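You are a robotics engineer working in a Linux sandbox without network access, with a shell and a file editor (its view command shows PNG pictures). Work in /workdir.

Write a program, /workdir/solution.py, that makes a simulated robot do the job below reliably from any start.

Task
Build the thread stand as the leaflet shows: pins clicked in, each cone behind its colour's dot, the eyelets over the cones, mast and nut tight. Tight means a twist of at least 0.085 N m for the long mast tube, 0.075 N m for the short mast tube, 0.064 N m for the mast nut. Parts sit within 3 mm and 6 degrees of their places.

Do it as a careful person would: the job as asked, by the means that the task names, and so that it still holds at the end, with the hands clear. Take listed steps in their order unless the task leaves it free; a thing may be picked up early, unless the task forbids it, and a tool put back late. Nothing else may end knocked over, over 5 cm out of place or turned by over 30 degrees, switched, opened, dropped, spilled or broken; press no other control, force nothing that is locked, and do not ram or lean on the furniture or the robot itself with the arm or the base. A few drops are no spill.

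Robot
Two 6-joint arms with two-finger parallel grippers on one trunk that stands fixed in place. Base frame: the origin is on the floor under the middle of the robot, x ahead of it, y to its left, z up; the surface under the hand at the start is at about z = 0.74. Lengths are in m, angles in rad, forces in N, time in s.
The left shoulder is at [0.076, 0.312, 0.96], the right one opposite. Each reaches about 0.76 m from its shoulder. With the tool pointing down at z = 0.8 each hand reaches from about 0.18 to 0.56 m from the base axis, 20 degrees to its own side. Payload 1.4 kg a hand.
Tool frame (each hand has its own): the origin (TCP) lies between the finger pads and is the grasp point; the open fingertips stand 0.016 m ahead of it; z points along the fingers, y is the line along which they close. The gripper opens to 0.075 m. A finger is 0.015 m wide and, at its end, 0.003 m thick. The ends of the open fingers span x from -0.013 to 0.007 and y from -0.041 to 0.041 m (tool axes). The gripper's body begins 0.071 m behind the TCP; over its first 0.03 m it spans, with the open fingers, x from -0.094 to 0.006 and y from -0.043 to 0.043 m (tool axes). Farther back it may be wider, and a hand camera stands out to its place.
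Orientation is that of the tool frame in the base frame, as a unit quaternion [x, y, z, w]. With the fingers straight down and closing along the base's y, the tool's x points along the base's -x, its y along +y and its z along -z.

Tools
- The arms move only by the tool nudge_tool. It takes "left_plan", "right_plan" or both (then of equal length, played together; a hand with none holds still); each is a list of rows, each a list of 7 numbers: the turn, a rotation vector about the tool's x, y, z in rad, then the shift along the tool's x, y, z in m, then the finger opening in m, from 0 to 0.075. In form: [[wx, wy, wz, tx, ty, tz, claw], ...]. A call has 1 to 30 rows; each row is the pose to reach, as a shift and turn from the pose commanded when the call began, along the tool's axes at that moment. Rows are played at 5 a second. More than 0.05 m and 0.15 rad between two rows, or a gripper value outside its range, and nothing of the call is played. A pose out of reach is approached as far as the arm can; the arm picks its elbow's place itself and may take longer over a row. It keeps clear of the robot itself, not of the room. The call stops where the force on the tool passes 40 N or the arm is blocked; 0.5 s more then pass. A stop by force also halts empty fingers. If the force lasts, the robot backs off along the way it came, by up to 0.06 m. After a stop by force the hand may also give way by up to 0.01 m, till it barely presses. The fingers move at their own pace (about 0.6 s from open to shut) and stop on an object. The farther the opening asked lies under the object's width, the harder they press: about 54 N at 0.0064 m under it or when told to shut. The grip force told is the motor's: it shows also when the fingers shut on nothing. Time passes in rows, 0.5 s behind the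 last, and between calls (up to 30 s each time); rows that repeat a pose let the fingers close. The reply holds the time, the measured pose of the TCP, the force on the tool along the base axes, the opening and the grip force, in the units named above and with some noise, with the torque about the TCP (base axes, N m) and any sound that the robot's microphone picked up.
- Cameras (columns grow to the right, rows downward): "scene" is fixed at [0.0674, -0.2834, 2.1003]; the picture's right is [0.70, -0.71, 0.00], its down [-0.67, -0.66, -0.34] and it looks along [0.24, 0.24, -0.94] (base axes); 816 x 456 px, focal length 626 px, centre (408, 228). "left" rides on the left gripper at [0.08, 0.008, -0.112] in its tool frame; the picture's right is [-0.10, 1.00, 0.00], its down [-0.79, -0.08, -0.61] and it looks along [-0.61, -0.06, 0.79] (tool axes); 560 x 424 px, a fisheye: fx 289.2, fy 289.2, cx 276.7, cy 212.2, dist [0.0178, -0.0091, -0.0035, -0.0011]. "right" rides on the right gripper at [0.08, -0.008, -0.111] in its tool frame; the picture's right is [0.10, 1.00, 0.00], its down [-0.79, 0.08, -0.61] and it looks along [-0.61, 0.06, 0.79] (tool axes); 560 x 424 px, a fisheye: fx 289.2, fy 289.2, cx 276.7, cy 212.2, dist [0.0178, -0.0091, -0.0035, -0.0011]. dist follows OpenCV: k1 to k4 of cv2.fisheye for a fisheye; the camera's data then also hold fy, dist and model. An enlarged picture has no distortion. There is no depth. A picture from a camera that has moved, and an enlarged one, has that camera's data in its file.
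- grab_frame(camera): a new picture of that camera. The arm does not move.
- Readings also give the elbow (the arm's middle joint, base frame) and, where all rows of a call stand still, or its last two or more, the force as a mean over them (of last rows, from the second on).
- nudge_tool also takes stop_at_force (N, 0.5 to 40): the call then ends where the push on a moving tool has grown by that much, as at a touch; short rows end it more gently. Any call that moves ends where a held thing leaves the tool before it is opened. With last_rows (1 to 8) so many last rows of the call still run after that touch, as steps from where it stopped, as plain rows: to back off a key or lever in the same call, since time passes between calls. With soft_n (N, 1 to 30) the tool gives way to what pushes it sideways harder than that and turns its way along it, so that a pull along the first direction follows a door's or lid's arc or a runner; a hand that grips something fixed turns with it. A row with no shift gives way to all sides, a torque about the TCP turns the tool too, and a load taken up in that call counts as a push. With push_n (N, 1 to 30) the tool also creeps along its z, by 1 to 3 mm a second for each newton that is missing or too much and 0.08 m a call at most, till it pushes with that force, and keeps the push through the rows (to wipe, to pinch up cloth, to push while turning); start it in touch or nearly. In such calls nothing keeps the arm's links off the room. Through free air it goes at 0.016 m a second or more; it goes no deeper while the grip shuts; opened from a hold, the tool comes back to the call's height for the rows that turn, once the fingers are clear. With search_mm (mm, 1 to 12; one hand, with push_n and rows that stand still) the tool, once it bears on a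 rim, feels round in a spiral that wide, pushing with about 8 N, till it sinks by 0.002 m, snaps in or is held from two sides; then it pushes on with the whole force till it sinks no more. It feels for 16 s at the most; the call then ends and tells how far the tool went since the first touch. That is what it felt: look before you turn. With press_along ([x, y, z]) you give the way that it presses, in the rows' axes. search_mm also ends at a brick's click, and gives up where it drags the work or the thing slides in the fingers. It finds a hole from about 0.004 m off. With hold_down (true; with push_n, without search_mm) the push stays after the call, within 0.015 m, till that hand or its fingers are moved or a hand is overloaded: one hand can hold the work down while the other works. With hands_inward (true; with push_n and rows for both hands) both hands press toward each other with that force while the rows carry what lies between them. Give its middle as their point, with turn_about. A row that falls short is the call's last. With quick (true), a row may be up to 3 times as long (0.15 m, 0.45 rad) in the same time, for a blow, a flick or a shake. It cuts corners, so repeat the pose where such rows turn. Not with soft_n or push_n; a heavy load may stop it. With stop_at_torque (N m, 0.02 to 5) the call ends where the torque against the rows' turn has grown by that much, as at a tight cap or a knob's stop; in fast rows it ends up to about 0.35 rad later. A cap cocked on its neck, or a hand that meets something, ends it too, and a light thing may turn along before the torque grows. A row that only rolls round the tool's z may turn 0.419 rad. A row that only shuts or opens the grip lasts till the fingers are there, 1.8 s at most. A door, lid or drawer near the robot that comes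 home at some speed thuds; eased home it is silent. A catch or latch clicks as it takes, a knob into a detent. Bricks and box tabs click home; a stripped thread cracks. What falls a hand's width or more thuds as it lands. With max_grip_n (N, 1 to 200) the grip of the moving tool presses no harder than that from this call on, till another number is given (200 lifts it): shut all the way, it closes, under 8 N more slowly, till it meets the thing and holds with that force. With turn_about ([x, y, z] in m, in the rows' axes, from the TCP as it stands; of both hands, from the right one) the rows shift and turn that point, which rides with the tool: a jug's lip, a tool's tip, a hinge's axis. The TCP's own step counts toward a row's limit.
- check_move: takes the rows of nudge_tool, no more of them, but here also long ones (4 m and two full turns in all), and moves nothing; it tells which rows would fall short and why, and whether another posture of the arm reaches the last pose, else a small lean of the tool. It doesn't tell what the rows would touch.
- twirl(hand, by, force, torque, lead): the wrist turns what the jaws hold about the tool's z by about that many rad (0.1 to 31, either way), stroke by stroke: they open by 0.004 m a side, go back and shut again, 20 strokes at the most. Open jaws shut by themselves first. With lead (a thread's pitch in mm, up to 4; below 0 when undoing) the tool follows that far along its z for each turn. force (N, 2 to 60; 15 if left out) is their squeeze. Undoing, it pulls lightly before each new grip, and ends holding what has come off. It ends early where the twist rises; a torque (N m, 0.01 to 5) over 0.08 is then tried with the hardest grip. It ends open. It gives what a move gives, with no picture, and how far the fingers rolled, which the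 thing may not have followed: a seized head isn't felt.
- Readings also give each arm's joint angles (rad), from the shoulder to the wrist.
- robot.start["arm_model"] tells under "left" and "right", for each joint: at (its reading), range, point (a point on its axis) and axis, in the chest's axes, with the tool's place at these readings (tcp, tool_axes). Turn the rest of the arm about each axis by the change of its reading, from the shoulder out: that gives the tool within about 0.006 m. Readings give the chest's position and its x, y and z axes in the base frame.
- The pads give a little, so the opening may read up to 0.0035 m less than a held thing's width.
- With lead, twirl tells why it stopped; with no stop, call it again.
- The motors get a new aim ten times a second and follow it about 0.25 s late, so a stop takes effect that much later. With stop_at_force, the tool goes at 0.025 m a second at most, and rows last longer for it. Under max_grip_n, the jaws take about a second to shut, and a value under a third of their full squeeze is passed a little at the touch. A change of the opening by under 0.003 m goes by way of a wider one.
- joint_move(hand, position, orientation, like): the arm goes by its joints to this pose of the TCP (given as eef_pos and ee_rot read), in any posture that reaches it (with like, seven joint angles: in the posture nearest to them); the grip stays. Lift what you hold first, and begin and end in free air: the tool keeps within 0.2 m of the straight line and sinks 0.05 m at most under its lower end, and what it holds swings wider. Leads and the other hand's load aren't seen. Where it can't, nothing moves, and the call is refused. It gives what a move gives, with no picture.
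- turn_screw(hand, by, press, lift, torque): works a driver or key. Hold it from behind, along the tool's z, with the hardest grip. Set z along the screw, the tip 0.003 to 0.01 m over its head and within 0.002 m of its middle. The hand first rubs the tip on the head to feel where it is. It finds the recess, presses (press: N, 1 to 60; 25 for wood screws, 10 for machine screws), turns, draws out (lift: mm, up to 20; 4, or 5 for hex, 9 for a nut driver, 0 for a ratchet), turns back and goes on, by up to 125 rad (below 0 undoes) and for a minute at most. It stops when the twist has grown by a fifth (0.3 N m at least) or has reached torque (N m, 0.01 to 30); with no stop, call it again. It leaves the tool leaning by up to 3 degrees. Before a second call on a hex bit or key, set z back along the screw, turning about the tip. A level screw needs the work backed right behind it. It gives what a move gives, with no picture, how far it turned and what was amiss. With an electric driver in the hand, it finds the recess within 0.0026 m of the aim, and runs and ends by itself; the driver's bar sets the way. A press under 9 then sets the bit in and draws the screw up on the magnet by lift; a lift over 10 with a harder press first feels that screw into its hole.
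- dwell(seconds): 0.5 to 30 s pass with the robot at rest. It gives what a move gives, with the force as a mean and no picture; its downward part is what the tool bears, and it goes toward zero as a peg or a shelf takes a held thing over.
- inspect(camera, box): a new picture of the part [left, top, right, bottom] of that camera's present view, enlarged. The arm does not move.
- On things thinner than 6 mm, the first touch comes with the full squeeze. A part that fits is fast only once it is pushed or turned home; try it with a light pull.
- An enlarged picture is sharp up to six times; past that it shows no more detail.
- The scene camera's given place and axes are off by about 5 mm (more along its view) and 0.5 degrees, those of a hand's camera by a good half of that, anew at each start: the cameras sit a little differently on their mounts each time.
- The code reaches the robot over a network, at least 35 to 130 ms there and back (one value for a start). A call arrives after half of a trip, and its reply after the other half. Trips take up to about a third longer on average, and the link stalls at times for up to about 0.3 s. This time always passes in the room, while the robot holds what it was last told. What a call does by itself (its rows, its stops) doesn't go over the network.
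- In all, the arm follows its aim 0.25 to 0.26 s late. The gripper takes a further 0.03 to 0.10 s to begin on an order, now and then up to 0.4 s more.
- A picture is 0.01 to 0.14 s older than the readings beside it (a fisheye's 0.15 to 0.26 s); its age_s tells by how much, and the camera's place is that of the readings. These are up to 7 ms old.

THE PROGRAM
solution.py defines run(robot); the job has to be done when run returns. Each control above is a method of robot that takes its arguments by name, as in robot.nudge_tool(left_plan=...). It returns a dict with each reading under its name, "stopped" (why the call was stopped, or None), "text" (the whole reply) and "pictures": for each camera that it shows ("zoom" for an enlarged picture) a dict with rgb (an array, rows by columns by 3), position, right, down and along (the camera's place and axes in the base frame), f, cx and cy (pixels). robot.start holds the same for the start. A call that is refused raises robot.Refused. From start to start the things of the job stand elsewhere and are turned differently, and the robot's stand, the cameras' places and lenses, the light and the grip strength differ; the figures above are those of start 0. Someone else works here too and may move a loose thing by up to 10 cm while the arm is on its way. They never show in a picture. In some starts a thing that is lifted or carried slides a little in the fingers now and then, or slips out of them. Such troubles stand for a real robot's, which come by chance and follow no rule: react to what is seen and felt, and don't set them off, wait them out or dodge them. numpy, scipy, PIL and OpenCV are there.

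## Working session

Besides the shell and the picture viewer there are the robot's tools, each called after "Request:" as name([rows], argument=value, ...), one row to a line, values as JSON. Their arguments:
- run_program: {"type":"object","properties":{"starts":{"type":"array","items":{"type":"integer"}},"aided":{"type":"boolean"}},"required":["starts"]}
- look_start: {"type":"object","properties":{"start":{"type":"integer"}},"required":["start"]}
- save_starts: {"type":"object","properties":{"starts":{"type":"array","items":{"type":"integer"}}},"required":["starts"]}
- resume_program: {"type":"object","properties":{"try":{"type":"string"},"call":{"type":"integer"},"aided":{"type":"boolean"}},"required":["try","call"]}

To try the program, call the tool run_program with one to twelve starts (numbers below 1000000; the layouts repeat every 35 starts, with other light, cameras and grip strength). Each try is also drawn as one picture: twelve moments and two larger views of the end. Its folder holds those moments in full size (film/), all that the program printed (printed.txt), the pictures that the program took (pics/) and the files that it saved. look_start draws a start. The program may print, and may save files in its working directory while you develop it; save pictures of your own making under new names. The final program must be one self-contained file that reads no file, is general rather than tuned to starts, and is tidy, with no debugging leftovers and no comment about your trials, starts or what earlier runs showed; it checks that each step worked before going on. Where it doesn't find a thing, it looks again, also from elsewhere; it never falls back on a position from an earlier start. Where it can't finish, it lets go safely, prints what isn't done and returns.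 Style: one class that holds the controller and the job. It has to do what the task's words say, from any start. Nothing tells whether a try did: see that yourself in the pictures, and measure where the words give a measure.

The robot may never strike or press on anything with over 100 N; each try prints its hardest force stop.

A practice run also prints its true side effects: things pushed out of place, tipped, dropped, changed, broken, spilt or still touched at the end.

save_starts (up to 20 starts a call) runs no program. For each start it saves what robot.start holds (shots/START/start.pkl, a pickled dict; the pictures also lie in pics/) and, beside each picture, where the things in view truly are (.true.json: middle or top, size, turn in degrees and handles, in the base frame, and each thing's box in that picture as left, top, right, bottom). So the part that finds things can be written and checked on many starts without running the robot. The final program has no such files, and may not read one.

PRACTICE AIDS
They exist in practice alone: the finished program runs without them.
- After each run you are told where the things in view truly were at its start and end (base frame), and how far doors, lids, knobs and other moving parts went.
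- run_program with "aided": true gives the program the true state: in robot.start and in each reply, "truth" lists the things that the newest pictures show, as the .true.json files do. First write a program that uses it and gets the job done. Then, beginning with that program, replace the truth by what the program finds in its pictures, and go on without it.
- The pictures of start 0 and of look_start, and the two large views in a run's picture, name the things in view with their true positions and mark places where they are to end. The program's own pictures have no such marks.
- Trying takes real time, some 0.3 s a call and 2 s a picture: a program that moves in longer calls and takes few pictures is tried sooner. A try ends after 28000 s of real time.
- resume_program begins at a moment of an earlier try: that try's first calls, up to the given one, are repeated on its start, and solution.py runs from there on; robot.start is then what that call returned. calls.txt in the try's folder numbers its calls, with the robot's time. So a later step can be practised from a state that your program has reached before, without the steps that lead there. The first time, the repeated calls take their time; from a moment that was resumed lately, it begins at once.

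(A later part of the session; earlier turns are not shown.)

```bash
cd /workdir; sed -n 330,600p src/m_class.py; cat src/n_plan.py
```

```text
    def outlooks(self, side, middles, dips, reaches, step=15):
        """Reachable tool poses from which the camera has a point in the clear part of its picture."""
        heading, dip, reach = (grid.ravel() for grid in np.meshgrid(np.arange(-150, 151, step) * DEG, np.array(dips) * DEG, reaches))
        eyes = np.reshape(middles, (-1, 1, 3)) - reach[:, None] * leaning(heading, np.pi / 2 - dip)[:, :, 2]
        turns = leaning(heading, np.pi / 2 - dip - 18 * DEG)
        tools = pose(eyes - turns @ self.arms[side].eye[:3, 3], turns).reshape(-1, 4, 4)
        return tools[self.joints_for(side, tools)[1] > 0.08]

    def in_sight(self, side, tools, points):
        """For each tool pose and each point, whether the camera would show it past the gripper."""
        arm = self.arms[side]
        local = carry(inverse(tools @ arm.eye), points)
        shown = (sample(self.free_mask(side), to_pixels(arm.lens, local)) > 0.99) & (local[..., 2] > 0.05)
        for row, eye in zip(shown, (tools @ arm.eye)[:, :3, 3]):
            row[row] = ~blocked(self.trunk(side), eye, points[row], 0.005)[:, 0]
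        return shown

    def go_to_best(self, side, tools, costs, suits=lambda tool: True):
        """Takes a hand to the cheapest of some poses that is clear and suits. Gives that pose's number, or None."""
        around, failures = self.surroundings(side), 0
        for k in np.argsort(costs):
            if costs[k] == np.inf or failures == 3:
                break
            if self.clearance(side, tools[k:k + 1], self.gap(side), around)[0] > 0.02 and suits(tools[k]):
                if self.travel(side, tools[k]):
                    return k
                failures += 1
        return None

    def journey(self, side, tools):
        """How far the joints have to turn for each of these poses."""
        arm = self.arms[side]
        return np.abs(self.joints_for(side, tools)[0] - backward(arm.links, arm.aim)[0]).max(axis=-1)

    def look_at(self, sides, points, skip=(), eyes=(), dips=(35, 50, 65, 80, 100)):
        """Takes one of some hands to where its camera shows all of some points, and from another direction than
        from the given eyes. Gives that hand, or None."""
        middle, options = np.mean(points, axis=0), []
        for side in sides:
            tools = self.outlooks(side, middle, dips, np.array([0.19, 0.23, 0.28, 0.34]) + 0.7 * np.ptp(points, axis=0).max() ** 1.5)
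            sights = middle - (tools @ self.arms[side].eye)[:, :3, 3]
            alike = np.max((unit(sights) @ unit(middle - np.reshape(eyes, (-1, 3))).T) ** 2, axis=1, initial=0)
            costs = 2 * alike + 3 * np.linalg.norm(sights, axis=1) + 0.1 * self.journey(side, tools)
            options.append((side, tools, np.where(self.in_sight(side, tools, points).all(axis=1), costs, np.inf)))
        for side, tools, costs in sorted(options, key=lambda option: option[2].min(initial=np.inf)):
            if len(sides) > 1:
                self.park(OTHER[side])
            screens, eye = self.screens(side, skip, own=False), self.arms[side].eye[:3, 3]
            if self.go_to_best(side, tools, costs, lambda tool: not blocked(screens, carry(tool, eye), points, 0.004).any()) is not None:
                return side
        return None

    # ------------------------------------------------------------ getting to know the arms and the table

    def find_fingertips(self, view):
        """Learns from a picture of the open fingers how the camera really sits on the hand."""
        arm = self.arms[view.side]
        fit = fit_shape(FINGERTIPS, np.eye(4), [(Record(rgb=view.rgb, f=view.f, bend=view.bend, centre=view.centre, pose=arm.mount), [])], slides(0.003, 0.003, 0.003))
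        if fit.share > 0.7:
            arm.eye_shifts.append(fit.frame[:3, 3])
            arm.eye = shifted(arm.mount, -np.median(arm.eye_shifts, axis=0))

    def learn_from(self, view):
        """Fits the arm's errors anew if the view shows the plate's marks."""
        arm = self.arms[view.side]
        if len(arm.eye_shifts) < 3:
            self.find_fingertips(view)
        marks, pixels = match_marks(self.place_view(view))
        if len(marks) >= 5:
            arm.sightings.append(Record(q=view.q, points=MARKS[marks], rays=local_rays(view, pixels)))
            arm.fit = fit_errors(arm)
        return view

    def find_plate(self, side):
        """Looks about until the plate shows, and makes its frame the one that this arm works in."""
        arm = self.arms[side]
        for middle in ((0.03, 0), (0.03, 0.15), (0.03, -0.15), (-0.1, 0), (0.15, 0), (0.03, 0.3), (0.03, -0.3)):
            tools = self.outlooks(side, [*middle, 0], (55, 65), (0.33, 0.38))
            if self.go_to_best(side, tools, np.abs(tools[:, 0, 1]) + 3 * tools[:, 0, 3]) is not None:
                view = self.take(side)
                plate = plate_in(view, 0.0)
                if plate is not None:
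                    for one in (arm, self.arms[OTHER[side]]):
                        one.root = one.root if one.sightings else inverse(plate) @ one.root
                    return self.learn_from(view)
        raise RuntimeError('the base plate is not to be seen')

    def calibrate(self, side):
        """Looks at the plate's marks in postures as unlike as can be, to learn where the hand truly is."""
        arm = self.arms[side]
        views = [self.find_plate(side)]
        for _ in range(12):
            if len(arm.sightings) >= 8:
                break
            middles = list(itertools.product([-0.018], (-0.15, -0.06, 0, 0.06, 0.15), (0, 0.06)))
            tools = self.outlooks(side, middles, (22, 33, 45, 60, 75), (0.21, 0.27, 0.33))
            tools = tools[self.in_sight(side, tools, MARKS).all(axis=1)]
            so_far = np.eye(18) + information(arm, np.array([view.q for view in views])).sum(axis=0)
            gains = np.linalg.slogdet(so_far + information(arm, self.joints_for(side, tools)[0]))[1]
            if self.go_to_best(side, tools, 0.1 * self.journey(side, tools) - gains) is not None:
                views.append(self.learn_from(self.take(side)))
        if len(arm.sightings) < 4:
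            raise RuntimeError("the %s camera does not make out the plate's marks" % side)
        return views

    def survey(self, cells, views=(), times=3, most=16, learn=False):
        """Takes pictures until each of some places has been seen from several directions."""
        views, middles = list(views), cells[np.unique(np.rint(cells[:, :2] / 0.11), axis=0, return_index=True)[1]]

        def sights(eyes, shown):
            ways = cells - eyes[:, None]
            return unit(ways) * (shown & (np.linalg.norm(ways, axis=2) < 0.45) & (unit(ways)[..., 2] < -0.55))[..., None]

        def worth(ways, earlier):
            return np.linalg.norm(ways, axis=-1) * np.clip((1 - np.einsum('...nd,vnd->...nv', ways, earlier).max(axis=-1)) / 0.08, 0, 1)

        options = {}
        for side in SIDES:
            tools = self.outlooks(side, middles, (50, 62, 75), (0.28, 0.34), 30)
            tools = tools[tools[:, 2, 3] > 0.16]
            options[side] = tools, sights((tools @ self.arms[side].eye)[:, :3, 3], self.in_sight(side, tools, cells))
        for _ in range(most):
            earlier, need = np.zeros((1, len(cells), 3)), np.full(len(cells), float(times))
            for view in views:
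                ways = sights(view.pose[None, :3, 3], sample(view.free, project(view, cells)[None]) > 0.99)
                earlier, need = np.vstack([earlier, ways]), np.maximum(need - worth(ways[0], earlier), 0)
            gains = {side: worth(ways, earlier) @ need / (1 + 0.1 * self.journey(side, tools)) for side, (tools, ways) in options.items()}
            side = max(SIDES, key=lambda side: gains[side].max(initial=0) * (1.3 if views and views[-1].side == side else 1))
            tools, ways = options[side]
            if gains[side].max(initial=0) < 0.04 * len(cells):
                break
            self.park(OTHER[side])
            k = self.go_to_best(side, tools, np.where(gains[side] > 0.02 * len(cells), -gains[side], np.inf))
            if k is None:
                options[side] = tools[:0], ways[:0]
            else:
                views.append(self.learn_from(self.take(side)) if learn else self.take(side))
        return [self.place_view(view) for view in views]

    def find_trunk(self):
        """Settles where the robot's trunk is, by looking over its front edge with both cameras."""
        base, sights = np.mean([base_of(arm) for arm in self.arms.values()], axis=0), []
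        base[2, 3] = TABLE - TABLE_HEIGHT
        for side in SIDES[::-1]:
            self.park(OTHER[side])
            if self.travel(side, base @ pose([0.21, 0.12 * SIGN[side], 1.0], leaning(0, 0))):
                self.play(side, [self.aim(side)] * 2)
                view = self.take(side)
                view.free = view.past_hand
                sights.append((view, []))
        fit = fit_shape(TRUNK, base, sights, slides(0.008))
        print('trunk', len(sights), mm(base[:3, 3]), mm(fit.frame[:3, 3]), round(fit.share, 2), round(fit.seen))  #DBG
        self.base = fit.frame if fit.share > 0.3 else base

    def take_stock(self):
        """Gets to know both arms, looks over the table and finds every part."""
        views = []
        for side in SIDES:
            self.park(OTHER[side])
            views += self.calibrate(side)
        self.find_trunk()
        views = self.survey(table_cells(0.04), views, times=4, learn=True)
        edge = find_leaflet(views)
        if edge is not None:
            self.leaflet = carry(edge, LEAFLET / 1000)
        self.search(views, table_cells(0.005))
        for part in self.parts[1:]:
            for place in HANDLING[part.kind].rests:
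                part.home = part.frame
                self.fixtures.append(carry(part.frame, [*place, 0]) * [1, 1, 0] + BOARD * UP + SHAPES['rest'].cloud)

    def candidates(self, kind, colour, count, views, cells):
        """Where some pictures seem to show a kind of part, apart from the parts whose places are known."""
        known = [carry(frame, piece) for shape, frame in self.known() for piece in shape.pieces]
        if kind == 'arm':
            found = find_arm(views, cells, known)
        elif hasattr(SHAPES[kind], 'shaft'):
            found = find_rods(kind, views, cells, known, count)
        else:
            found = find_blobs(kind, colour or 'dark', views, cells, known, count)
        leaflet = faces_of(1000 * self.leaflet)[None]
        return sorted((one for one in found if outside(leaflet, one.frame[:3, 3]) > 0), key=lambda one: -one.score)

    def look_closer(self, part, frame):
        """Looks from near by and from several sides at what may be a part. Gives the best fit of its outline."""
        shape, sides, views, sights = SHAPES[part.kind], SIDES, [], []
        middle = carry(frame, shape.middle)
        for _ in range(3):
            side = self.look_at(sides, carry(frame, shape.middle + np.outer([-0.3, 0.3], shape.span)), (), [view.pose[:3, 3] for view in views])
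            if side:
                sides = [side]
                views.append(self.take(side))
                sights.append(self.sight(side, part, frame, middle + circle(8, 0.5 * shape.span.min() + 0.012)))
        guesses = [one.frame for one in self.candidates(part.kind, part.colour, 1, views, table_cells(0.004, middle, 0.12 if part.kind == 'arm' else 0.02))]
        fits = [fit_views(shape, guess, sights, slides(0.0025, 0.0025, 0.002) + sways(part, guess, 0.02 if guess[2, 2] > 0.99 else 0.05))
                for guess in [frame, *guesses]]
        print('    closer', sides, len(sights), *['%s %d %.2f %s' % (mm(carry(f.frame, shape.middle)), np.arccos(min(1, f.frame[2, 2])) / DEG, f.share, self.tr(part, f.frame)) for f in [max(fits, key=lambda fit: fit.share)]])  #DBG
        return max(fits, key=lambda fit: fit.share)

    def find(self, part, views, cells, dismissed):
        """Gives a part the pose of the likeliest candidate that bears a closer look; so too the like parts that are missing."""
        shape, lost = SHAPES[part.kind], [one for one in self.missing() if (one.kind, one.colour) == (part.kind, part.colour)]
        for one in self.candidates(part.kind, part.colour, len(lost) + 3, views, cells):
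            middle, room = carry(one.frame, shape.middle), 0.7 * shape.span.min() + 0.004
            taken = [carry(frame, other.middle) for other, frame in self.known()]
            if lost and one.score > FAINT and np.linalg.norm(taken + dismissed - middle, axis=1).min() > room:
                print('   cand', part.kind, part.colour, np.round(middle * 1000), round(np.degrees(np.arccos(min(1, one.frame[2, 2])))), round(one.score, 2), self.tr(part, one.frame))  #DBG
                if one.score < SURE or one.frame[2, 2] < 0.99:
                    fit = self.look_closer(part, one.frame)
                    one = Record(frame=settled(shape, fit.frame) if fit.share > 0.28 else one.frame, score=one.score + (fit.share - 0.2) * (fit.seen > 20))
                if one.score < LIKELY or np.linalg.norm(taken - carry(one.frame, shape.middle), axis=1).min() < room:
                    dismissed.append(middle)
                else:
                    lost.pop().frame = one.frame

    def search(self, views, cells):
        """Finds every part whose place is not known, taking more pictures for as long as one is missing."""
        for attempt in range(5):
            for part in {(part.kind, part.colour): part for part in self.missing()}.values():
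                self.find(part, views, cells, [])
                for view in views:
                    view.maps.clear()
            if not self.missing():
                self.searching = False
                return
            cells = table_cells(0.005)
            views = self.survey(table_cells(0.04), views if attempt % 2 == 0 else (), times=4 + attempt // 2)
        raise RuntimeError('a %s is not to be found' % self.missing()[0].kind)

    def find_again(self, part, place):
        """Looks for a part that is not where it was thought to be, first round that place."""
        part.frame = part.seat = None
        for side in SIDES:
            self.park(side, OPEN)
        self.searching = True
        self.search(self.survey(table_cells(0.03, place, 0.13)), table_cells(0.005, place, 0.16))

    def keep_watch(self):
        """Looks whether the parts that stand about loose are still where they were, and finds those that are not."""
        for side in SIDES:
            self.park(side, OPEN)
        loose = [part for part in self.parts if part.seat is None and part.kind in ('cone', 'holder')]
        views = [Record(**{**vars(self.take(side)), 'reach': 0.7}) for side in SIDES if loose]
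        for part in loose:
            shape, middle = SHAPES[part.kind], carry(part.frame, SHAPES[part.kind].middle)
            others = [carry(frame, piece) for other, frame in self.known([part]) for piece in other.pieces]
            clear = [view for view in (without(view, others, middle) for view in views) if shown(view, carry(part.frame, shape.hull)).mean() > 0.5]
            score = functools.partial(silhouette_scores, shape, part.colour or 'dark', views=3 * clear)
            print('   watch', part.kind, part.colour, len(clear), round(improve(shape, score, middle, part.frame[:3, 2], 0.004, 0).score, 2), self.tr(part, part.frame))  #DBG
            if clear and improve(shape, score, middle, part.frame[:3, 2], 0.004, 0).score < FAINT and self.look_closer(part, part.frame).share < FAINT:
                self.find_again(part, middle)

    def missing(self):
        return [part for part in self.parts if part.frame is None]

    # ------------------------------------------------------------ choosing grips

    def efforts(self, side, part, tools, rise, twist=None):
        """How tight it gets, at the joints' limits, near other things and for the camera's view past the trunk, to come to
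        tool poses along the fingers or from above, and to twist there about a point. Infinite where it cannot be done,
        or where the same row holds a better pose."""
        paths = [tools, tools @ pose(-STAND_OFF * UP), shifted(tools, rise * UP), tools @ pose(-STAND_OFF / 2 * UP), shifted(tools, rise / 2 * UP)]
        paths = np.stack(paths + [swung(tools, twist, -angle) for angle in (0.4, 0.8) if twist is not None], axis=-3)
        room, askew = self.joints_for(side, paths)[1].min(axis=-1), np.abs(tools[..., 2, 1])
        across = np.logaddexp(0, 10 * (0.05 - SIGN[side] * carry(tools, -0.2 * UP)[..., 1]))
        sight = np.outer(np.linspace(0.2, 0.8, 9), self.arms[side].eye[:3, 3] - STAND_OFF * UP)
        hidden = 0.02 / outside(self.trunk(side)[:1], carry(tools, sight)).min(axis=-1).clip(0.004, 0.02) - 1
        least = np.where((room > 0.03) & (askew < 0.35), 0.05 / np.clip(room, 0.03, 0.5) + askew + 0.3 * across + hidden, np.inf)
        for barred in self.arms[side].barred:
            least[np.abs((tools - barred) * [1, 1, 1, 12]).max(axis=(-2, -1)) < 0.2] = np.inf
        around, efforts = self.surroundings(side, [part], alone=True), np.full(room.shape, np.inf)
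        rows, gap = np.arange(len(least)), HANDLING[part.kind].opening
        for best in np.argsort(least, axis=1).T:
            worth = least[rows, best] + 0.6 < (np.inf if part.kind == 'arm' else efforts.min(axis=1))
            row, column, clear = rows[worth], best[worth], np.full(worth.sum(), 0.02)
            for step in range(paths.shape[2]):
                if (clear > 0.003).any():
                    live = clear > 0.003
                    clear[live] = np.minimum(clear[live], self.clearance(side, paths[row[live], column[live], step], gap, around))
            efforts[row, column] = np.where(clear > 0.003, least[row, column] + 0.008 / clear.clip(0.003), np.inf)
        return efforts

    def seat_efforts(self, side, part, errand, grasps):
        """The efforts of bringing a part to its seat with each of some grasps, and how far above the seat to let go."""
        handling, seat = HANDLING[part.kind], self.plate @ errand.seat
        efforts = np.array([40 * early + self.efforts(side, part, shifted(seat, early * UP) @ grasps, errand.depth + HOVER - early,
                                                      seat[:3, 3] if handling.thread else None) for early in handling.early])
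        return efforts.min(axis=0), handling.early[efforts.argmin(axis=0)]

    def pick_efforts(self, part, frame):
        """For each hand and each grasp: the tool's pose and the effort of taking a part up from a pose, or of putting it there."""
        tools = (frame if part.kind == 'arm' else levelled(frame)) @ HANDLING[part.kind].grasps
        return tools, np.array([self.efforts(side, part, tools, LIFT) for side in SIDES])

    def best_pick(self, part, picks, then):
        """The hand and the grasp that best serve both to take a part up and for what follows."""
        (tools, efforts), handling = picks, HANDLING[part.kind]
        total = efforts + (then if part.kind == 'arm' else then.min(axis=-1, keepdims=True)) + handling.costs
        hand, *k = np.unravel_index(total.argmin(), total.shape)
        return Record(part=part, side=SIDES[hand], tool=tools[tuple(k)], grasp=handling.grasps[tuple(k)], effort=total.min(), stages=[], rough=False)

    def resting_places(self, part, axes=None):
        """Poses in which a part can be put down: in its own rest, or on free, level ground (there with given axes, if any)."""
        shape, cells = SHAPES[part.kind], table_cells(0.015)
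        if part.home is not None:
            yield part.home
        things = np.vstack([carry(frame, other.cloud) for other, frame in self.known([part])] + self.fixtures)
        room = np.minimum(cdist(cells[:, :2], things[:, :2]).min(axis=1), np.minimum(cells[:, 0] + 0.19, 0.1 - cells[:, 0]))
        room = np.minimum(room, outside(self.trunk('left'), cells + 0.05 * UP) - 0.06)
        votes = (np.minimum(room, 0.07) - 0.08 * np.abs(cells[:, 1])) * (room > 0.025)
        lying = list(circle(8, np.cos(shape.taper)) - np.sin(shape.taper) * UP) if part.kind != 'arm' else []
        for axis, k in itertools.product(axes or [UP] * HANDLING[part.kind].stands + lying, peaks(cells, votes, 0.07, 0, 7)):
            frame = resting(shape, cells[k], axis)
            if cdist(carry(frame, shape.cloud)[:, :2], things[:, :2]).min() > 0.012:
                yield frame

    def plan_regrip(self, part, picks, seating):
        """How to take a part up and where to put it down, so that it can then be gripped for its seat."""
        best = Record(effort=np.inf)
        for count, stage in enumerate(self.resting_places(part) if picks[1].min() < np.inf else ()):
            staging = self.pick_efforts(part, stage)
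            plan = self.best_pick(part, picks, staging[1])
            plan.effort += self.best_pick(part, staging, seating).effort
            if plan.effort < best.effort:
                best, plan.stages = plan, [stage]
            if best.effort < 4 + 0.3 * count:
                break
        return best

    def plan_fetch(self, part, seating):
        """How to pinch a stubby part just to get it out into the open: round its middle, or where it lies, squarely by its foot."""
        frame, middle = part.frame, SHAPES[part.kind].middle
        tools = (levelled(frame) @ pose(middle / 2) if lies(frame) else pose(carry(frame, middle))) @ PINCHES
        efforts = np.array([self.efforts(side, part, tools, LIFT) for side in SIDES]) + 0.5 * (1 + tools[..., 2, 2]) * lies(frame)
        hand, *k = np.unravel_index(efforts.argmin(), efforts.shape)
        stages = [stage for stage in self.resting_places(part, None if lies(frame) else [frame[:3, 2]]) if lies(stage) == lies(frame)]
        stages.sort(key=lambda stage: self.best_pick(part, self.pick_efforts(part, stage), seating).effort)
        return Record(part=part, side=SIDES[hand], tool=tools[tuple(k)], grasp=inverse(frame) @ tools[tuple(k)],
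                      effort=efforts.min(), stages=stages, rough=True)

    def plan(self, parts, errand):
        """Which of some like parts to take and how; where no grasp serves for both ends, also where to put it down between."""
        seating = np.array([self.seat_efforts(side, parts[0], errand, HANDLING[errand.kind].grasps)[0] for side in SIDES])
        picks = [self.pick_efforts(part, part.frame) for part in parts]
        plans = [self.best_pick(part, pick, seating) for part, pick in zip(parts, picks)]
        for part, pick in zip(parts, picks):
            if min(plan.effort for plan in plans) == np.inf:
                plans.append(self.plan_regrip(part, pick, seating))
            if min(plan.effort for plan in plans) == np.inf and errand.kind in ('holder', 'nut'):
                plans.append(self.plan_fetch(part, seating))
        best = min(plans, key=lambda plan: plan.effort)
        if best.effort == np.inf:
            raise RuntimeError('no grip reaches the %s and its seat' % errand.name)
        return best

    def plan_strokes(self, part):
        """The hand, and its poses about a threaded part's axis, for the longest strokes that there is room for."""
        handling, headings, best = HANDLING[part.kind], np.arange(24, -25, -1) * STROKE_STEP, Record(merit=0)
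        height, ahead = handling.hold
        for side, lean in itertools.product(SIDES, np.array([45, 35, 25, 52]) * DEG):
            around = self.surroundings(side, [part], alone=True)
            grasps = pose((height + 0.0005) * UP, leaning(headings, lean)) @ pose(-ahead * UP)
            tools = pose(self.frame_of(part)[:3, 3]) @ np.array([grasps, grasps @ pose(-0.035 * UP)])
            q, room = self.joints_for(side, tools)
            room = np.minimum(room.clip(max=0.15), 14 * self.clearance(side, tools.reshape(-1, 4, 4), handling.opening, around).reshape(2, -1))
            swings = np.abs(np.diff(q[0, :, :4], axis=0)).max(axis=1).clip(0.13)
            for first, last in itertools.combinations(np.flatnonzero(room.min(axis=0) > 0.04), 2):
                least, ends = room[0, first:last + 1].min(), headings[[first, last]]
                merit = 1 + np.ptp(ends) + 5 * (least - swings[first:last].max()) - 0.6 * abs(lean - 45 * DEG) - 0.1 * SIGN[side] * ends.sum()
                if least > 0.04 and 5 < last - first < 18 and merit > best.merit:
                    best = Record(merit=merit, side=side, grasps=grasps[first:last + 1])
        if not best.merit:
            raise RuntimeError('there is no room to turn the %s' % part.kind)
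        return best
```

```bash
cd /workdir; sed -n 1,215p src/o_job.py
```

```text
    # ------------------------------------------------------------ taking up and putting down

    def holds(self, side):
        return not self.slipped and self.gap(side) > 0.4 * HANDLING[self.arms[side].held.kind].width

    def sight(self, side, part, frame, more=()):
        """An enlarged picture of a part in a pose, with what may hide it there."""
        return self.zoom(side, [*carry(frame, SHAPES[part.kind].cloud), *more], 25), self.screens(side, [part])

    def pick_up(self, plan):
        """Takes up a part as planned, after a last look at it. True if the hand then holds it."""
        part, side, arm = plan.part, plan.side, self.arms[plan.side]
        handling, shape, frame = HANDLING[part.kind], SHAPES[part.kind], plan.tool @ inverse(plan.grasp)
        self.park(OTHER[side])
        if not self.travel(side, plan.tool @ pose(-STAND_OFF * UP), handling.opening):
            arm.barred.append(plan.tool)
            return False
        usual = np.array(slides(0.0025, 0.0025, 0.001) + sways(part, frame, 0.03))
        fit = fit_either(shape, frame, [self.sight(side, part, frame)], usual, usual * [1.5, 1.5, 3, 1.7, 1.7, 1.7])
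        print('  pick', side, 'at', mm(frame[:3, 3]), 'axis', frame[:3, 2].round(2), 'fit', mm(fit.frame[:3, 3] - frame[:3, 3]), round(fit.share, 2), round(fit.seen))  #DBG
        hold = plan.grasp[2, 3] * UP
        confirmed = part.doubted is not None and np.abs((frame - part.doubted)[:3, 2:] * [1, 30]).max() < 0.18
        if fit.share > 0.3:
            frame = fit.frame if part.kind == 'arm' or lies(frame) else shifted(frame, carry(fit.frame, hold) - carry(frame, hold))
        elif fit.seen > 10 and not confirmed:
            part.doubted = frame
            self.find_again(part, frame[:3, 3])
            return False
        part.doubted, tool = None, frame @ plan.grasp
        if self.close_in(side, tool, STAND_OFF):
            self.play(side, [self.aim(side)] * 3, 0.0, max_grip_n=handling.squeeze)
        print('  shut', mm(self.gap(side)), self.reply[side + '_finger_force'], mm(self.tool(side)[:3, 3] - tool[:3, 3]), 'trim', mm(arm.trim), self.tr(part, frame))  #DBG
        if not 0.4 * handling.width < self.gap(side) < handling.width + 0.007:
            arm.barred.append(plan.tool)
            self.draw_back(side, handling.opening)
            self.find_again(part, frame[:3, 3])
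            return False
        part.frame, part.grip, arm.held, self.slipped = frame, inverse(self.tool(side)) @ frame, part, False
        part.grip[1, 3] -= carry(part.grip, hold)[1]
        self.lift(side)
        return True

    def lift(self, side):
        """Lifts the held part until it is clear: straight up, or slanting away where it stands close under the robot's trunk."""
        part = self.arms[side].held
        under = outside(self.trunk(side), carry(part.frame, SHAPES[part.kind].cloud) + LIFT * UP).min() < 0.012
        tools = shifted(self.aim(side), np.outer([0.003, 0.01, 0.02, *np.arange(LIFT, 0.12, 0.015)], [0.6 * under, 0, 1]))
        clear = self.clearance(side, tools[3:], self.gap(side), self.surroundings(side), part) > 0.006
        self.play(side, tools[:4 + np.argmax(clear & (self.joints_for(side, tools[3:])[1] > 0.02))])

    def draw_back(self, side, opening):
        """Eases off, opens the fingers and draws them back."""
        tool = self.tool(side)
        self.play(side, [tool])
        self.play(side, [tool] * 3 + list(tool @ pose(np.outer([-0.1, -0.3, -0.6, -1, -1], STAND_OFF * UP))), opening)

    def let_go(self, side):
        part = self.arms[side].held
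        part.frame, self.arms[side].held = self.frame_of(part), None
        self.draw_back(side, HANDLING[part.kind].opening)

    def spun_grasps(self, part):
        """The grasps that the present grip on a part amounts to, as the part may be turned any way about its axis."""
        return pose(turn=about(2, np.arange(0, 1 if part.kind == 'arm' else 360, 5) * DEG)) @ inverse(part.grip)

    def set_down(self, side, frames):
        """Puts the held part down in the first of some resting poses that it can be brought to."""
        part = self.arms[side].held
        self.park(OTHER[side])
        for frame in frames:
            tools = frame @ self.spun_grasps(part)
            efforts = self.efforts(side, part, tools[None], LIFT)[0]
            tool = tools[efforts.argmin()]
            if efforts.min() < np.inf and self.travel(side, shifted(tool, LIFT * UP)) and self.holds(side):
                depth = REST_DEPTH * (frame is part.home)
                self.come_down(side, tool @ part.grip, depth, (0.025, 0.016, 0.01, 0.006))
                spot = self.enter(side, tool @ part.grip, depth, PECKS) if depth else tool @ part.grip
                if spot is not None:
                    for height in (0.003, 0, -0.003):
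                        self.feed(side, spot, height, 0)
                    self.let_go(side)
            if self.arms[side].held is None or not self.holds(side):
                return
        raise RuntimeError('there is no place to put down the %s' % part.kind)

    # ------------------------------------------------------------ bringing a part to its seat

    def stacked_at(self, seat):
        """The seated parts on a seat's axis."""
        return [part for part in self.parts if part.seat is not None and np.allclose(part.seat[:2, 3], seat[:2, 3])]

    def guide_of(self, errand):
        """The seated part that another one goes onto; None for a hole."""
        return next((part for part in self.stacked_at(errand.seat) if part.kind == errand.guide), None)

    def find_guide(self, view, errand):
        """Where the top of a part's guide is due, and by how much a view shows it elsewhere (None if it does not show)."""
        guide, due = self.guide_of(errand), carry(self.plate, errand.seat[:3, 3] * [1, 1, 0])
        if guide is None:
            marks = carry(self.plate, MARKS)
            free = ~blocked(self.screens(view.side), view.pose[:3, 3], marks + 0.001 * UP, 0.002).any(axis=1)
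            hits, pixels = measure_marks(view, [k for k in np.argsort(np.linalg.norm(marks - due, axis=1))[:4] if free[k]])
            print('   marks', view.side, list(map(int, hits)), mm(on_level(view, pixels, marks[hits, 2:]) - marks[hits]).tolist() if hits else '')  #DBG
            return due, on_level(view, pixels[0], marks[hits[0], 2]) - marks[hits[0]] if hits else None
        shape, frame = SHAPES[guide.kind], self.frame_of(guide)
        fit = fit_shape(shape, frame, [(view, self.screens(view.side, [guide]))],
                        slides(0.0025, 0.0025, 0.001) + sways(guide, frame, 0.015))
        due = carry(frame, shape.height * UP)
        print('   guide', view.side, guide.kind, mm(carry(fit.frame, shape.height * UP) - due), round(fit.share, 2), round(fit.seen))  #DBG
        return due, carry(fit.frame, shape.height * UP) - due if fit.share > 0.33 else None

    def look_down(self, side, errand):
        """A sight of the held part together with the mouth of its guide, and that mouth's place."""
        part, guide = self.arms[side].held or self.arms[OTHER[side]].held, self.guide_of(errand)
        mouth = carry(self.plate, errand.seat[:3, 3] + errand.depth * UP)
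        top = mouth if guide is None else carry(self.frame_of(guide), SHAPES[guide.kind].height * UP)
        more = [top - 0.03 * UP] if guide else [*(top + circle(4, 0.012)), top - [0.045, 0, 0]]
        return self.sight(side, part, self.frame_of(part), more), top

    def line_up(self, side, errand):
        """Measures with both cameras how the held part stands to its guide, and corrects the grip by it.
        Gives how far off its model this arm finds the guide."""
        part, other = self.arms[side].held, OTHER[side]
        shape, frame, tool = SHAPES[part.kind], self.frame_of(part), self.tool(side)
        own, top = self.look_down(side, errand)
        due, offset = self.find_guide(own[0], errand)
        sights, offset = ([], np.zeros(3)) if offset is None else ([own], offset)
        eyes, points = [view.pose[:3, 3] for view, _ in sights], np.array([top, frame[:3, 3] - 0.005 * UP])
        while len(sights) < 2 and len(eyes) < 3 and self.look_at([other], points, [part, *self.stacked_at(errand.seat)], eyes, (15, 25, 35, 50)):
            view, screens = self.look_down(other, errand)[0]
            eyes.append(view.pose[:3, 3])
            seen = self.find_guide(view, errand)[1]
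            if seen is not None:
                sights.append((redirected(view, due + seen, due + offset), screens))
        self.park(other)
        if len(sights) < 2 and not any(sight is own for sight in sights):
            sights.append(own)
        usual = slides(0.002, 0.002, 0.002) + sways(part, frame, 0.03)
        pivot = np.r_[np.cross(tool[:3, 1], carry(frame, shape.middle) - tool[:3, 3]), tool[:3, 1]]
        slid = usual + [0.2 * pivot] + [[*0.006 * tool[:3, k], 0, 0, 0] for k in (0, 2)]
        fit = fit_either(shape, frame, sights, usual, slid)
        print('   held', len(sights), *[(mm(f.frame[:3, 3] - frame[:3, 3]).tolist(), (f.frame[:2, 2] / DEG).round(1).tolist(), round(float(f.share), 2), round(f.seen)) for f in (fit,)], self.tr(part, fit.frame))  #DBG
        if fit.share > 0.3:
            part.grip = inverse(tool) @ fit.frame
        return offset

    def hover(self, side, errand):
        """Brings the held part over its guide. Gives its seat, turned as suits the hand, and how far above it to let go."""
        part = self.arms[side].held
        for _ in range(4):
            grasps = self.spun_grasps(part)
            efforts, early = (row[0] for row in self.seat_efforts(side, part, errand, grasps[None]))
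            k, before = efforts.argmin(), part.grip
            seat = self.plate @ errand.seat @ grasps[k] @ part.grip
            print('  hover', round(efforts[k], 2), early[k], 'heading', round(np.degrees(np.arctan2(*(seat @ inverse(before))[[0, 1], 1] * [-1, 1]))))  #DBG
            if efforts[k] == np.inf or not self.travel(side, shifted(seat, (errand.depth + HOVER) * UP) @ inverse(part.grip)) or not self.holds(side):
                break
            self.come_down(side, seat, errand.depth, (HOVER, HOVER - 0.002, HOVER - 0.004))
            seat = shifted(seat, self.line_up(side, errand))
            if apart(before, part.grip)[0] < 0.007 and np.linalg.norm(before[:3, 2] - part.grip[:3, 2]) < 4 * DEG:
                return seat, early[k]
        return None, None

    def feed(self, side, seat, height, gains):
        """Brings the held part to a height over a pose, and gives the height that it has got to."""
        arm = self.arms[side]
        self.steer(side, shifted(seat, height * UP) @ inverse(arm.held.grip), np.array(gains))
        print('   feed', mm(height), mm(self.frame_of(arm.held)[:3, 3] - seat[:3, 3]), (self.frame_of(arm.held)[:2, 2] / DEG).round(1), self.reply[side + '_force'], mm(arm.trim))  #DBG
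        return (self.frame_of(arm.held) - seat)[2, 3]

    def come_down(self, side, seat, depth, heights):
        """Lowers the held part through free air, ever more nearly over the mouth of its seat."""
        for height in heights:
            self.feed(side, seat, depth + height, (0.6, 0.6, 0.5))

    def enter(self, side, seat, depth, pecks):
        """Sets the held part down on one spot after another until it sinks into the mouth of its seat.
        Gives the seat as shifted to that spot, or None."""
        arm = self.arms[side]
        for spot in shifted(seat, pecks):
            for height in (0.005, 0.003):
                self.feed(side, spot, depth + height, (0.6, 0.6, 0))
            in_air, height, reached = arm.trim, 0.001, 0.001
            while height > min(reached, 0.001) - 0.0058 and reached > -0.0025:
                reached = self.feed(side, spot, depth + height, (0.5, 0.5, 0) if height > -0.002 else 0) - depth
                height -= 0.002
            if not self.holds(side):
                break
            if reached <= -0.0025:
                return spot
            print('   PECK')  #DBG
            self.peek(side, arm.held)  #DBG
            arm.trim = in_air
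            self.feed(side, spot, depth + 0.008, 0)
        return None

    def bear_down(self, side, tools, force):
        """Takes the tool through poses while the foot of the held part pushes down with a force."""
        arm = self.arms[side]
        angles = [pushing(arm, q, arm.held.grip[:3, 3], force) for q in self.joints_for(side, np.array(tools))[0]]
        self.play(side, true_frames(arm, np.array(angles), arm.fit)[0])

    def wiggle(self, side, tool, radius):
        """Takes the held part round a circle and twists it to and fro, as far as there is room, to free it where it binds."""
        part, phase = self.arms[side].held, np.arange(12) * np.pi / 5.5
        foot, around = (tool @ part.grip)[:3, 3], self.surroundings(side)
        for twist in np.array([0] if HANDLING[part.kind].thread else [3] if part.kind == 'arm' else [12, 8, 4]) * DEG:
            ends = swung(self.tool(side), foot, np.array([0, -twist, twist]))
            clear = self.clearance(side, ends, self.gap(side), around)
            if clear.min() > min(0.005, clear[0] - 0.001) and self.joints_for(side, ends)[1].min() > 0.01:
                break
        print('   WIGGLE')  #DBG
        self.bear_down(side, [tool, *shifted(swung(tool, foot, twist * np.sin(2 * phase)), radius * about(2, phase)[:, :, 0]), tool], 2)
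```

```bash
cd /workdir; sed -n 215,420p src/o_job.py
```

```text
    def slide_home(self, side, seat, depth, end):
        """Lowers the held part along its guide to a height over its seat. True if it got there."""
        arm, trim = self.arms[side], self.arms[side].trim
        for height in (*np.arange(depth - 0.012, end, -0.008), end - 0.002):
            for radius in (0.002, 0.003, 0.004, None):
                reached = self.feed(side, seat, height, (0.2, 0.2, 0))
                if reached < max(height + 0.004, end + 0.002):
                    break
                arm.trim = trim
                if radius is None or not self.holds(side):
                    return False
                self.wiggle(side, shifted(seat, (reached - 0.001) * UP) @ inverse(arm.held.grip), radius)
        arm.trim = trim
        return self.holds(side)

    def press_home(self, side, seat, depth):
        """Presses the held pin into its hole, harder and harder. True if it clicked."""
        part, clicks, height, force = self.arms[side].held, self.clicks, depth - 0.005, 2
        while force < 13 and height > -0.006 and self.clicks == clicks:
            self.bear_down(side, [shifted(seat, height * UP) @ inverse(part.grip)] * 2, force)
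            reached = (self.frame_of(part) - seat)[2, 3]
            print('   press', mm(height), force, mm(self.frame_of(part)[:3, 3] - seat[:3, 3]), (self.frame_of(part)[:2, 2] / DEG).round(1), self.reply[side + '_force'])  #DBG
            height, force = min(height, reached - 0.001), force + (1 if reached < height else 2.5)
        self.feed(side, seat, height, 0)
        return self.clicks > clicks

    def lower(self, side, errand, seat, end, pecks):
        """Brings the held part from over its guide down to a height over its seat. True if it got there."""
        self.come_down(side, seat, errand.depth, (0.013, 0.01, 0.007))
        if errand.guide is None:
            due, offset = self.find_guide(self.look_down(side, errand)[0][0], errand)
            print('   second look', None if offset is None else mm(due + offset - seat[:3, 3])[:2])  #DBG
            seat = seat if offset is None else shifted(seat, (due + offset - seat[:3, 3]) * [1, 1, 0])
        seat = self.enter(side, seat, errand.depth, pecks)
        if seat is None:
            return False
        return self.press_home(side, seat, errand.depth) if errand.kind == 'pin' else self.slide_home(side, seat, errand.depth, end)

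    def mount(self, side, errand):
        """Puts the held part on its seat and lets go. Where it will not go on, it stays in the hand."""
        part = self.arms[side].held
        thread = HANDLING[part.kind].thread
        for count in (7, 7, 19, 19):
            seat, early = self.hover(side, errand)
            if seat is None:
                return
            if self.lower(side, errand, seat, thread.run if thread else early, PECKS[:count]):
                if thread:
                    self.play(side, swung(self.aim(side), seat[:3, 3], -np.arange(1, 7) * 0.13), stop_at_torque=0.2)
                self.let_go(side)
                part.seat = errand.seat
                return
            if not self.holds(side):
                return
            rise = (seat - self.frame_of(part))[2, 3] + errand.depth + HOVER
            self.play(side, shifted(self.tool(side), np.outer(np.linspace(0, rise, 6), UP)))

    def seen_at(self, side, part, frame):
        """Looks whether a part is in a pose, if need be from more sides. Gives where it is; None if it is not about there."""
        shape, sights, best = SHAPES[part.kind], [], Record(share=0.3, frame=None)
        moves = slides(0.002, 0.002, 0.003) + sways(part, frame, 0.02)
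        for attempt in range(3):
            if attempt:
                side = self.look_at(SIDES, carry(frame, shape.middle[None]), self.stacked_at(part.seat), [view.pose[:3, 3] for view, _ in sights], (15, 25, 35, 50))
            if side:
                sights.append(self.sight(side, part, frame))
                fit = fit_views(shape, frame, sights, moves)
                best = fit if fit.share > min(best.share, 0.4) else best
                print('  seen', side, mm(fit.frame[:3, 3] - frame[:3, 3]), (spin_of(fit.frame[:3, :3] @ frame[:3, :3].T) / DEG).round(1), round(fit.share, 2), round(fit.seen), self.tr(part, frame))  #DBG
            if best.share > 0.38 and not self.amiss(part, best.frame, frame):
                break
        return best.frame

    def amiss(self, part, frame, due):
        """Whether a part that is seen in a pose has not gone all the way down, or is turned from where it belongs."""
        turn = abs(spin_of(frame[:3, :3] @ due[:3, :3].T)[2]) if part.kind == 'arm' else 0
        return frame[2, 3] - due[2, 3] > (0.0035 if HANDLING[part.kind].thread else 0.006) or turn > 2 * DEG

    # ------------------------------------------------------------ tightening

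    def stroke(self, side, tools, opening):
        """Turns what the fingers pinch through some poses, lets go there and comes back. The fingers slip once it is tight.
        Gives the twist that they last bore: the torque before they open, less the joints' friction that is left after."""
        self.play(side, tools[1:], pace=0.08)
        twist = self.reply[side + '_wrist_torque'][2]
        print('   stroke', len(tools), mm(self.gap(side)), self.reply[side + '_finger_force'], twist, self.reply[side + '_force'], mm(self.tool(side)[:3, 3] - tools[-1][:3, 3]), mm(self.arms[side].trim), end=' ')  #DBG
        self.play(side, [self.aim(side)] * 2, opening)
        twist -= self.reply[side + '_wrist_torque'][2]
        print('twist %.2f' % twist, [(t['name'][:6], t['yaw']) for t in self.truth if t['centre'][2] > 0.82 and 'cone' not in t['name']])  #DBG
        self.play(side, tools[::-1], pace=0.13)
        self.make_up(side, tools[0], 0.4)
        return twist

    def tighten(self, part):
        """Turns a threaded part, stroke by stroke, until the fingers have twice slipped at well over the twist that is asked."""
        handling, plan = HANDLING[part.kind], self.plan_strokes(part)
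        thread, side, seat, sights = handling.thread, plan.side, self.frame_of(part), []
        loose = shifted(seat, thread.run * UP)
        self.park(OTHER[side])
        for grasp in plan.grasps[[-1, 0]]:
            if not self.travel(side, pose(seat[:3, 3]) @ grasp @ pose(-0.035 * UP), handling.opening):
                raise RuntimeError('the %s cannot be reached for turning' % part.kind)
            self.play(side, [self.aim(side)] * 2)
            sights.append(self.sight(side, part, loose))
        fit = fit_shape(SHAPES[part.kind], loose, sights, slides(0.0025, 0.0025, 0.001) + sways(part, loose, 0.015))
        axis = carry(fit.frame if fit.share > 0.35 else seat, handling.hold[0] * UP)[:2]
        tools = shifted(pose([*axis, seat[2, 3]]) @ plan.grasps, np.outer(np.linspace(0.0005, -0.0005, len(plan.grasps)), UP))
        print('  tighten', side, len(tools), mm(fit.frame[:3, 3] - loose[:3, 3]), round(fit.share, 2), self.tr(part, seat))  #DBG
        turns, twists, steady = 0.0, [], self.close_in(side, tools[0], 0.035)
        while steady and sum(twist > TIGHT for twist in twists[-4:]) < 2:
            self.play(side, [tools[0]] * 2, 0.0, max_grip_n=thread.squeeze * (1.4 if turns > thread.turns + 0.8 else 1))
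            steady = turns < 1.6 * thread.turns + 1 and abs(self.gap(side) - handling.width) < 0.005
            if steady:
                sweep = tools[:max(6, int(2 * np.pi * (thread.turns - turns) / STROKE_STEP) * (max(twists[-2:], default=0) < TIGHT))]
                twists.append(self.stroke(side, sweep, handling.opening))
                turns += (len(sweep) - 1) * STROKE_STEP / (2 * np.pi)
        self.draw_back(side, handling.opening)
        if not steady or turns > 0.8 * thread.turns:
            return steady
        frame = self.seen_at(side, part, seat)
        return frame is not None and not self.amiss(part, frame, seat)

    def locate_plate(self):
        """Measures anew where the plate stands, since turning the mast may shift it a little."""
        eyes = []
        for _ in range(3):
            side = self.look_at(SIDES, MARKS[:4], (), eyes, (45, 55, 65))
            if side:
                view = self.take(side)
                eyes.append(view.pose[:3, 3])
                hits, pixels = match_marks(view)
                hits, pixels = (hits, pixels) if hits else measure_marks(view, range(4))
                if len(hits) >= 3:
                    seen, due = on_level(view, pixels, 0), MARKS[hits]
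                    turn = about(2, np.angle(np.vdot(*((points - points.mean(axis=0))[:, :2] @ [1, 1j] for points in (due, seen)))))
                    self.plate = pose(seen.mean(axis=0) - turn @ due.mean(axis=0), turn)
                    print('  plate', side, len(hits), mm(self.plate[:3, 3]), np.degrees(spin_of(turn)[2]).round(2))  #DBG
                    return

    # ------------------------------------------------------------ the job

    def fit_part(self, errand):
        """Does one step of the leaflet, and sees to it that it worked."""
        thread = HANDLING[errand.kind].thread
        for _ in range(16):
            self.keep_watch()
            plan = self.plan([part for part in self.parts if (part.kind, part.colour) == (errand.kind, errand.colour) and part.seat is None], errand)
            part, side, arm = plan.part, plan.side, self.arms[plan.side]
            print(errand.name, 't', self.reply['t'], 'call', self.calls, side, 'lean', round(np.degrees(np.arccos(-plan.grasp[2, 2]))), round(plan.effort, 1), [mm(f[:3, 3]) for f in plan.stages[:1]], 'ROUGH' * plan.rough)  #DBG
            if not self.pick_up(plan):
                continue
            if self.holds(side) and not plan.stages:
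                self.mount(side, errand)
            if arm.held and self.holds(side):
                self.set_down(side, itertools.chain(plan.stages, self.resting_places(part)))
            if arm.held or plan.rough:
                place, arm.held = self.frame_of(part)[:3, 3], None
                self.find_again(part, place)
            if part.seat is None:
                continue
            if part.kind == 'pin':
                return
            due = shifted(self.frame_of(part), (thread.run if thread else 0) * UP)
            frame = self.seen_at(side, part, due)
            if frame is None:
                self.find_again(part, due[:3, 3])
            elif self.amiss(part, frame, due):
                part.frame, part.seat = frame, None
            elif not thread or self.tighten(part) or self.tighten(part):
                if thread:
                    self.locate_plate()
                return
            else:
                raise RuntimeError('the %s does not draw tight' % errand.name)
        raise RuntimeError('the %s does not go to its seat' % errand.name)

    def withdraw(self):
        """Puts down whatever is still held, and takes both hands clear."""
        for side, arm in self.arms.items():
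            try:
                if arm.held and self.holds(side):
                    self.set_down(side, self.resting_places(arm.held))
                self.park(side)
            except (RuntimeError, self.robot.Refused) as trouble:
                print('While withdrawing: %s.' % trouble)

    def build(self):
        left_to_do = list(ERRANDS)
        try:
            self.take_stock()
            self.stocked()  #DBG
            while left_to_do:
                self.fit_part(left_to_do[0])
                left_to_do.pop(0)
                self.checkpoint('e%d' % (len(ERRANDS) - len(left_to_do)))  #DBG
        except (RuntimeError, self.robot.Refused) as trouble:
            print('Stopped: %s. Not done: %s.' % (trouble, ', '.join(errand.name for errand in left_to_do)))
        self.withdraw()


def run(robot):
    ThreadStandBuilder(robot).build()
```

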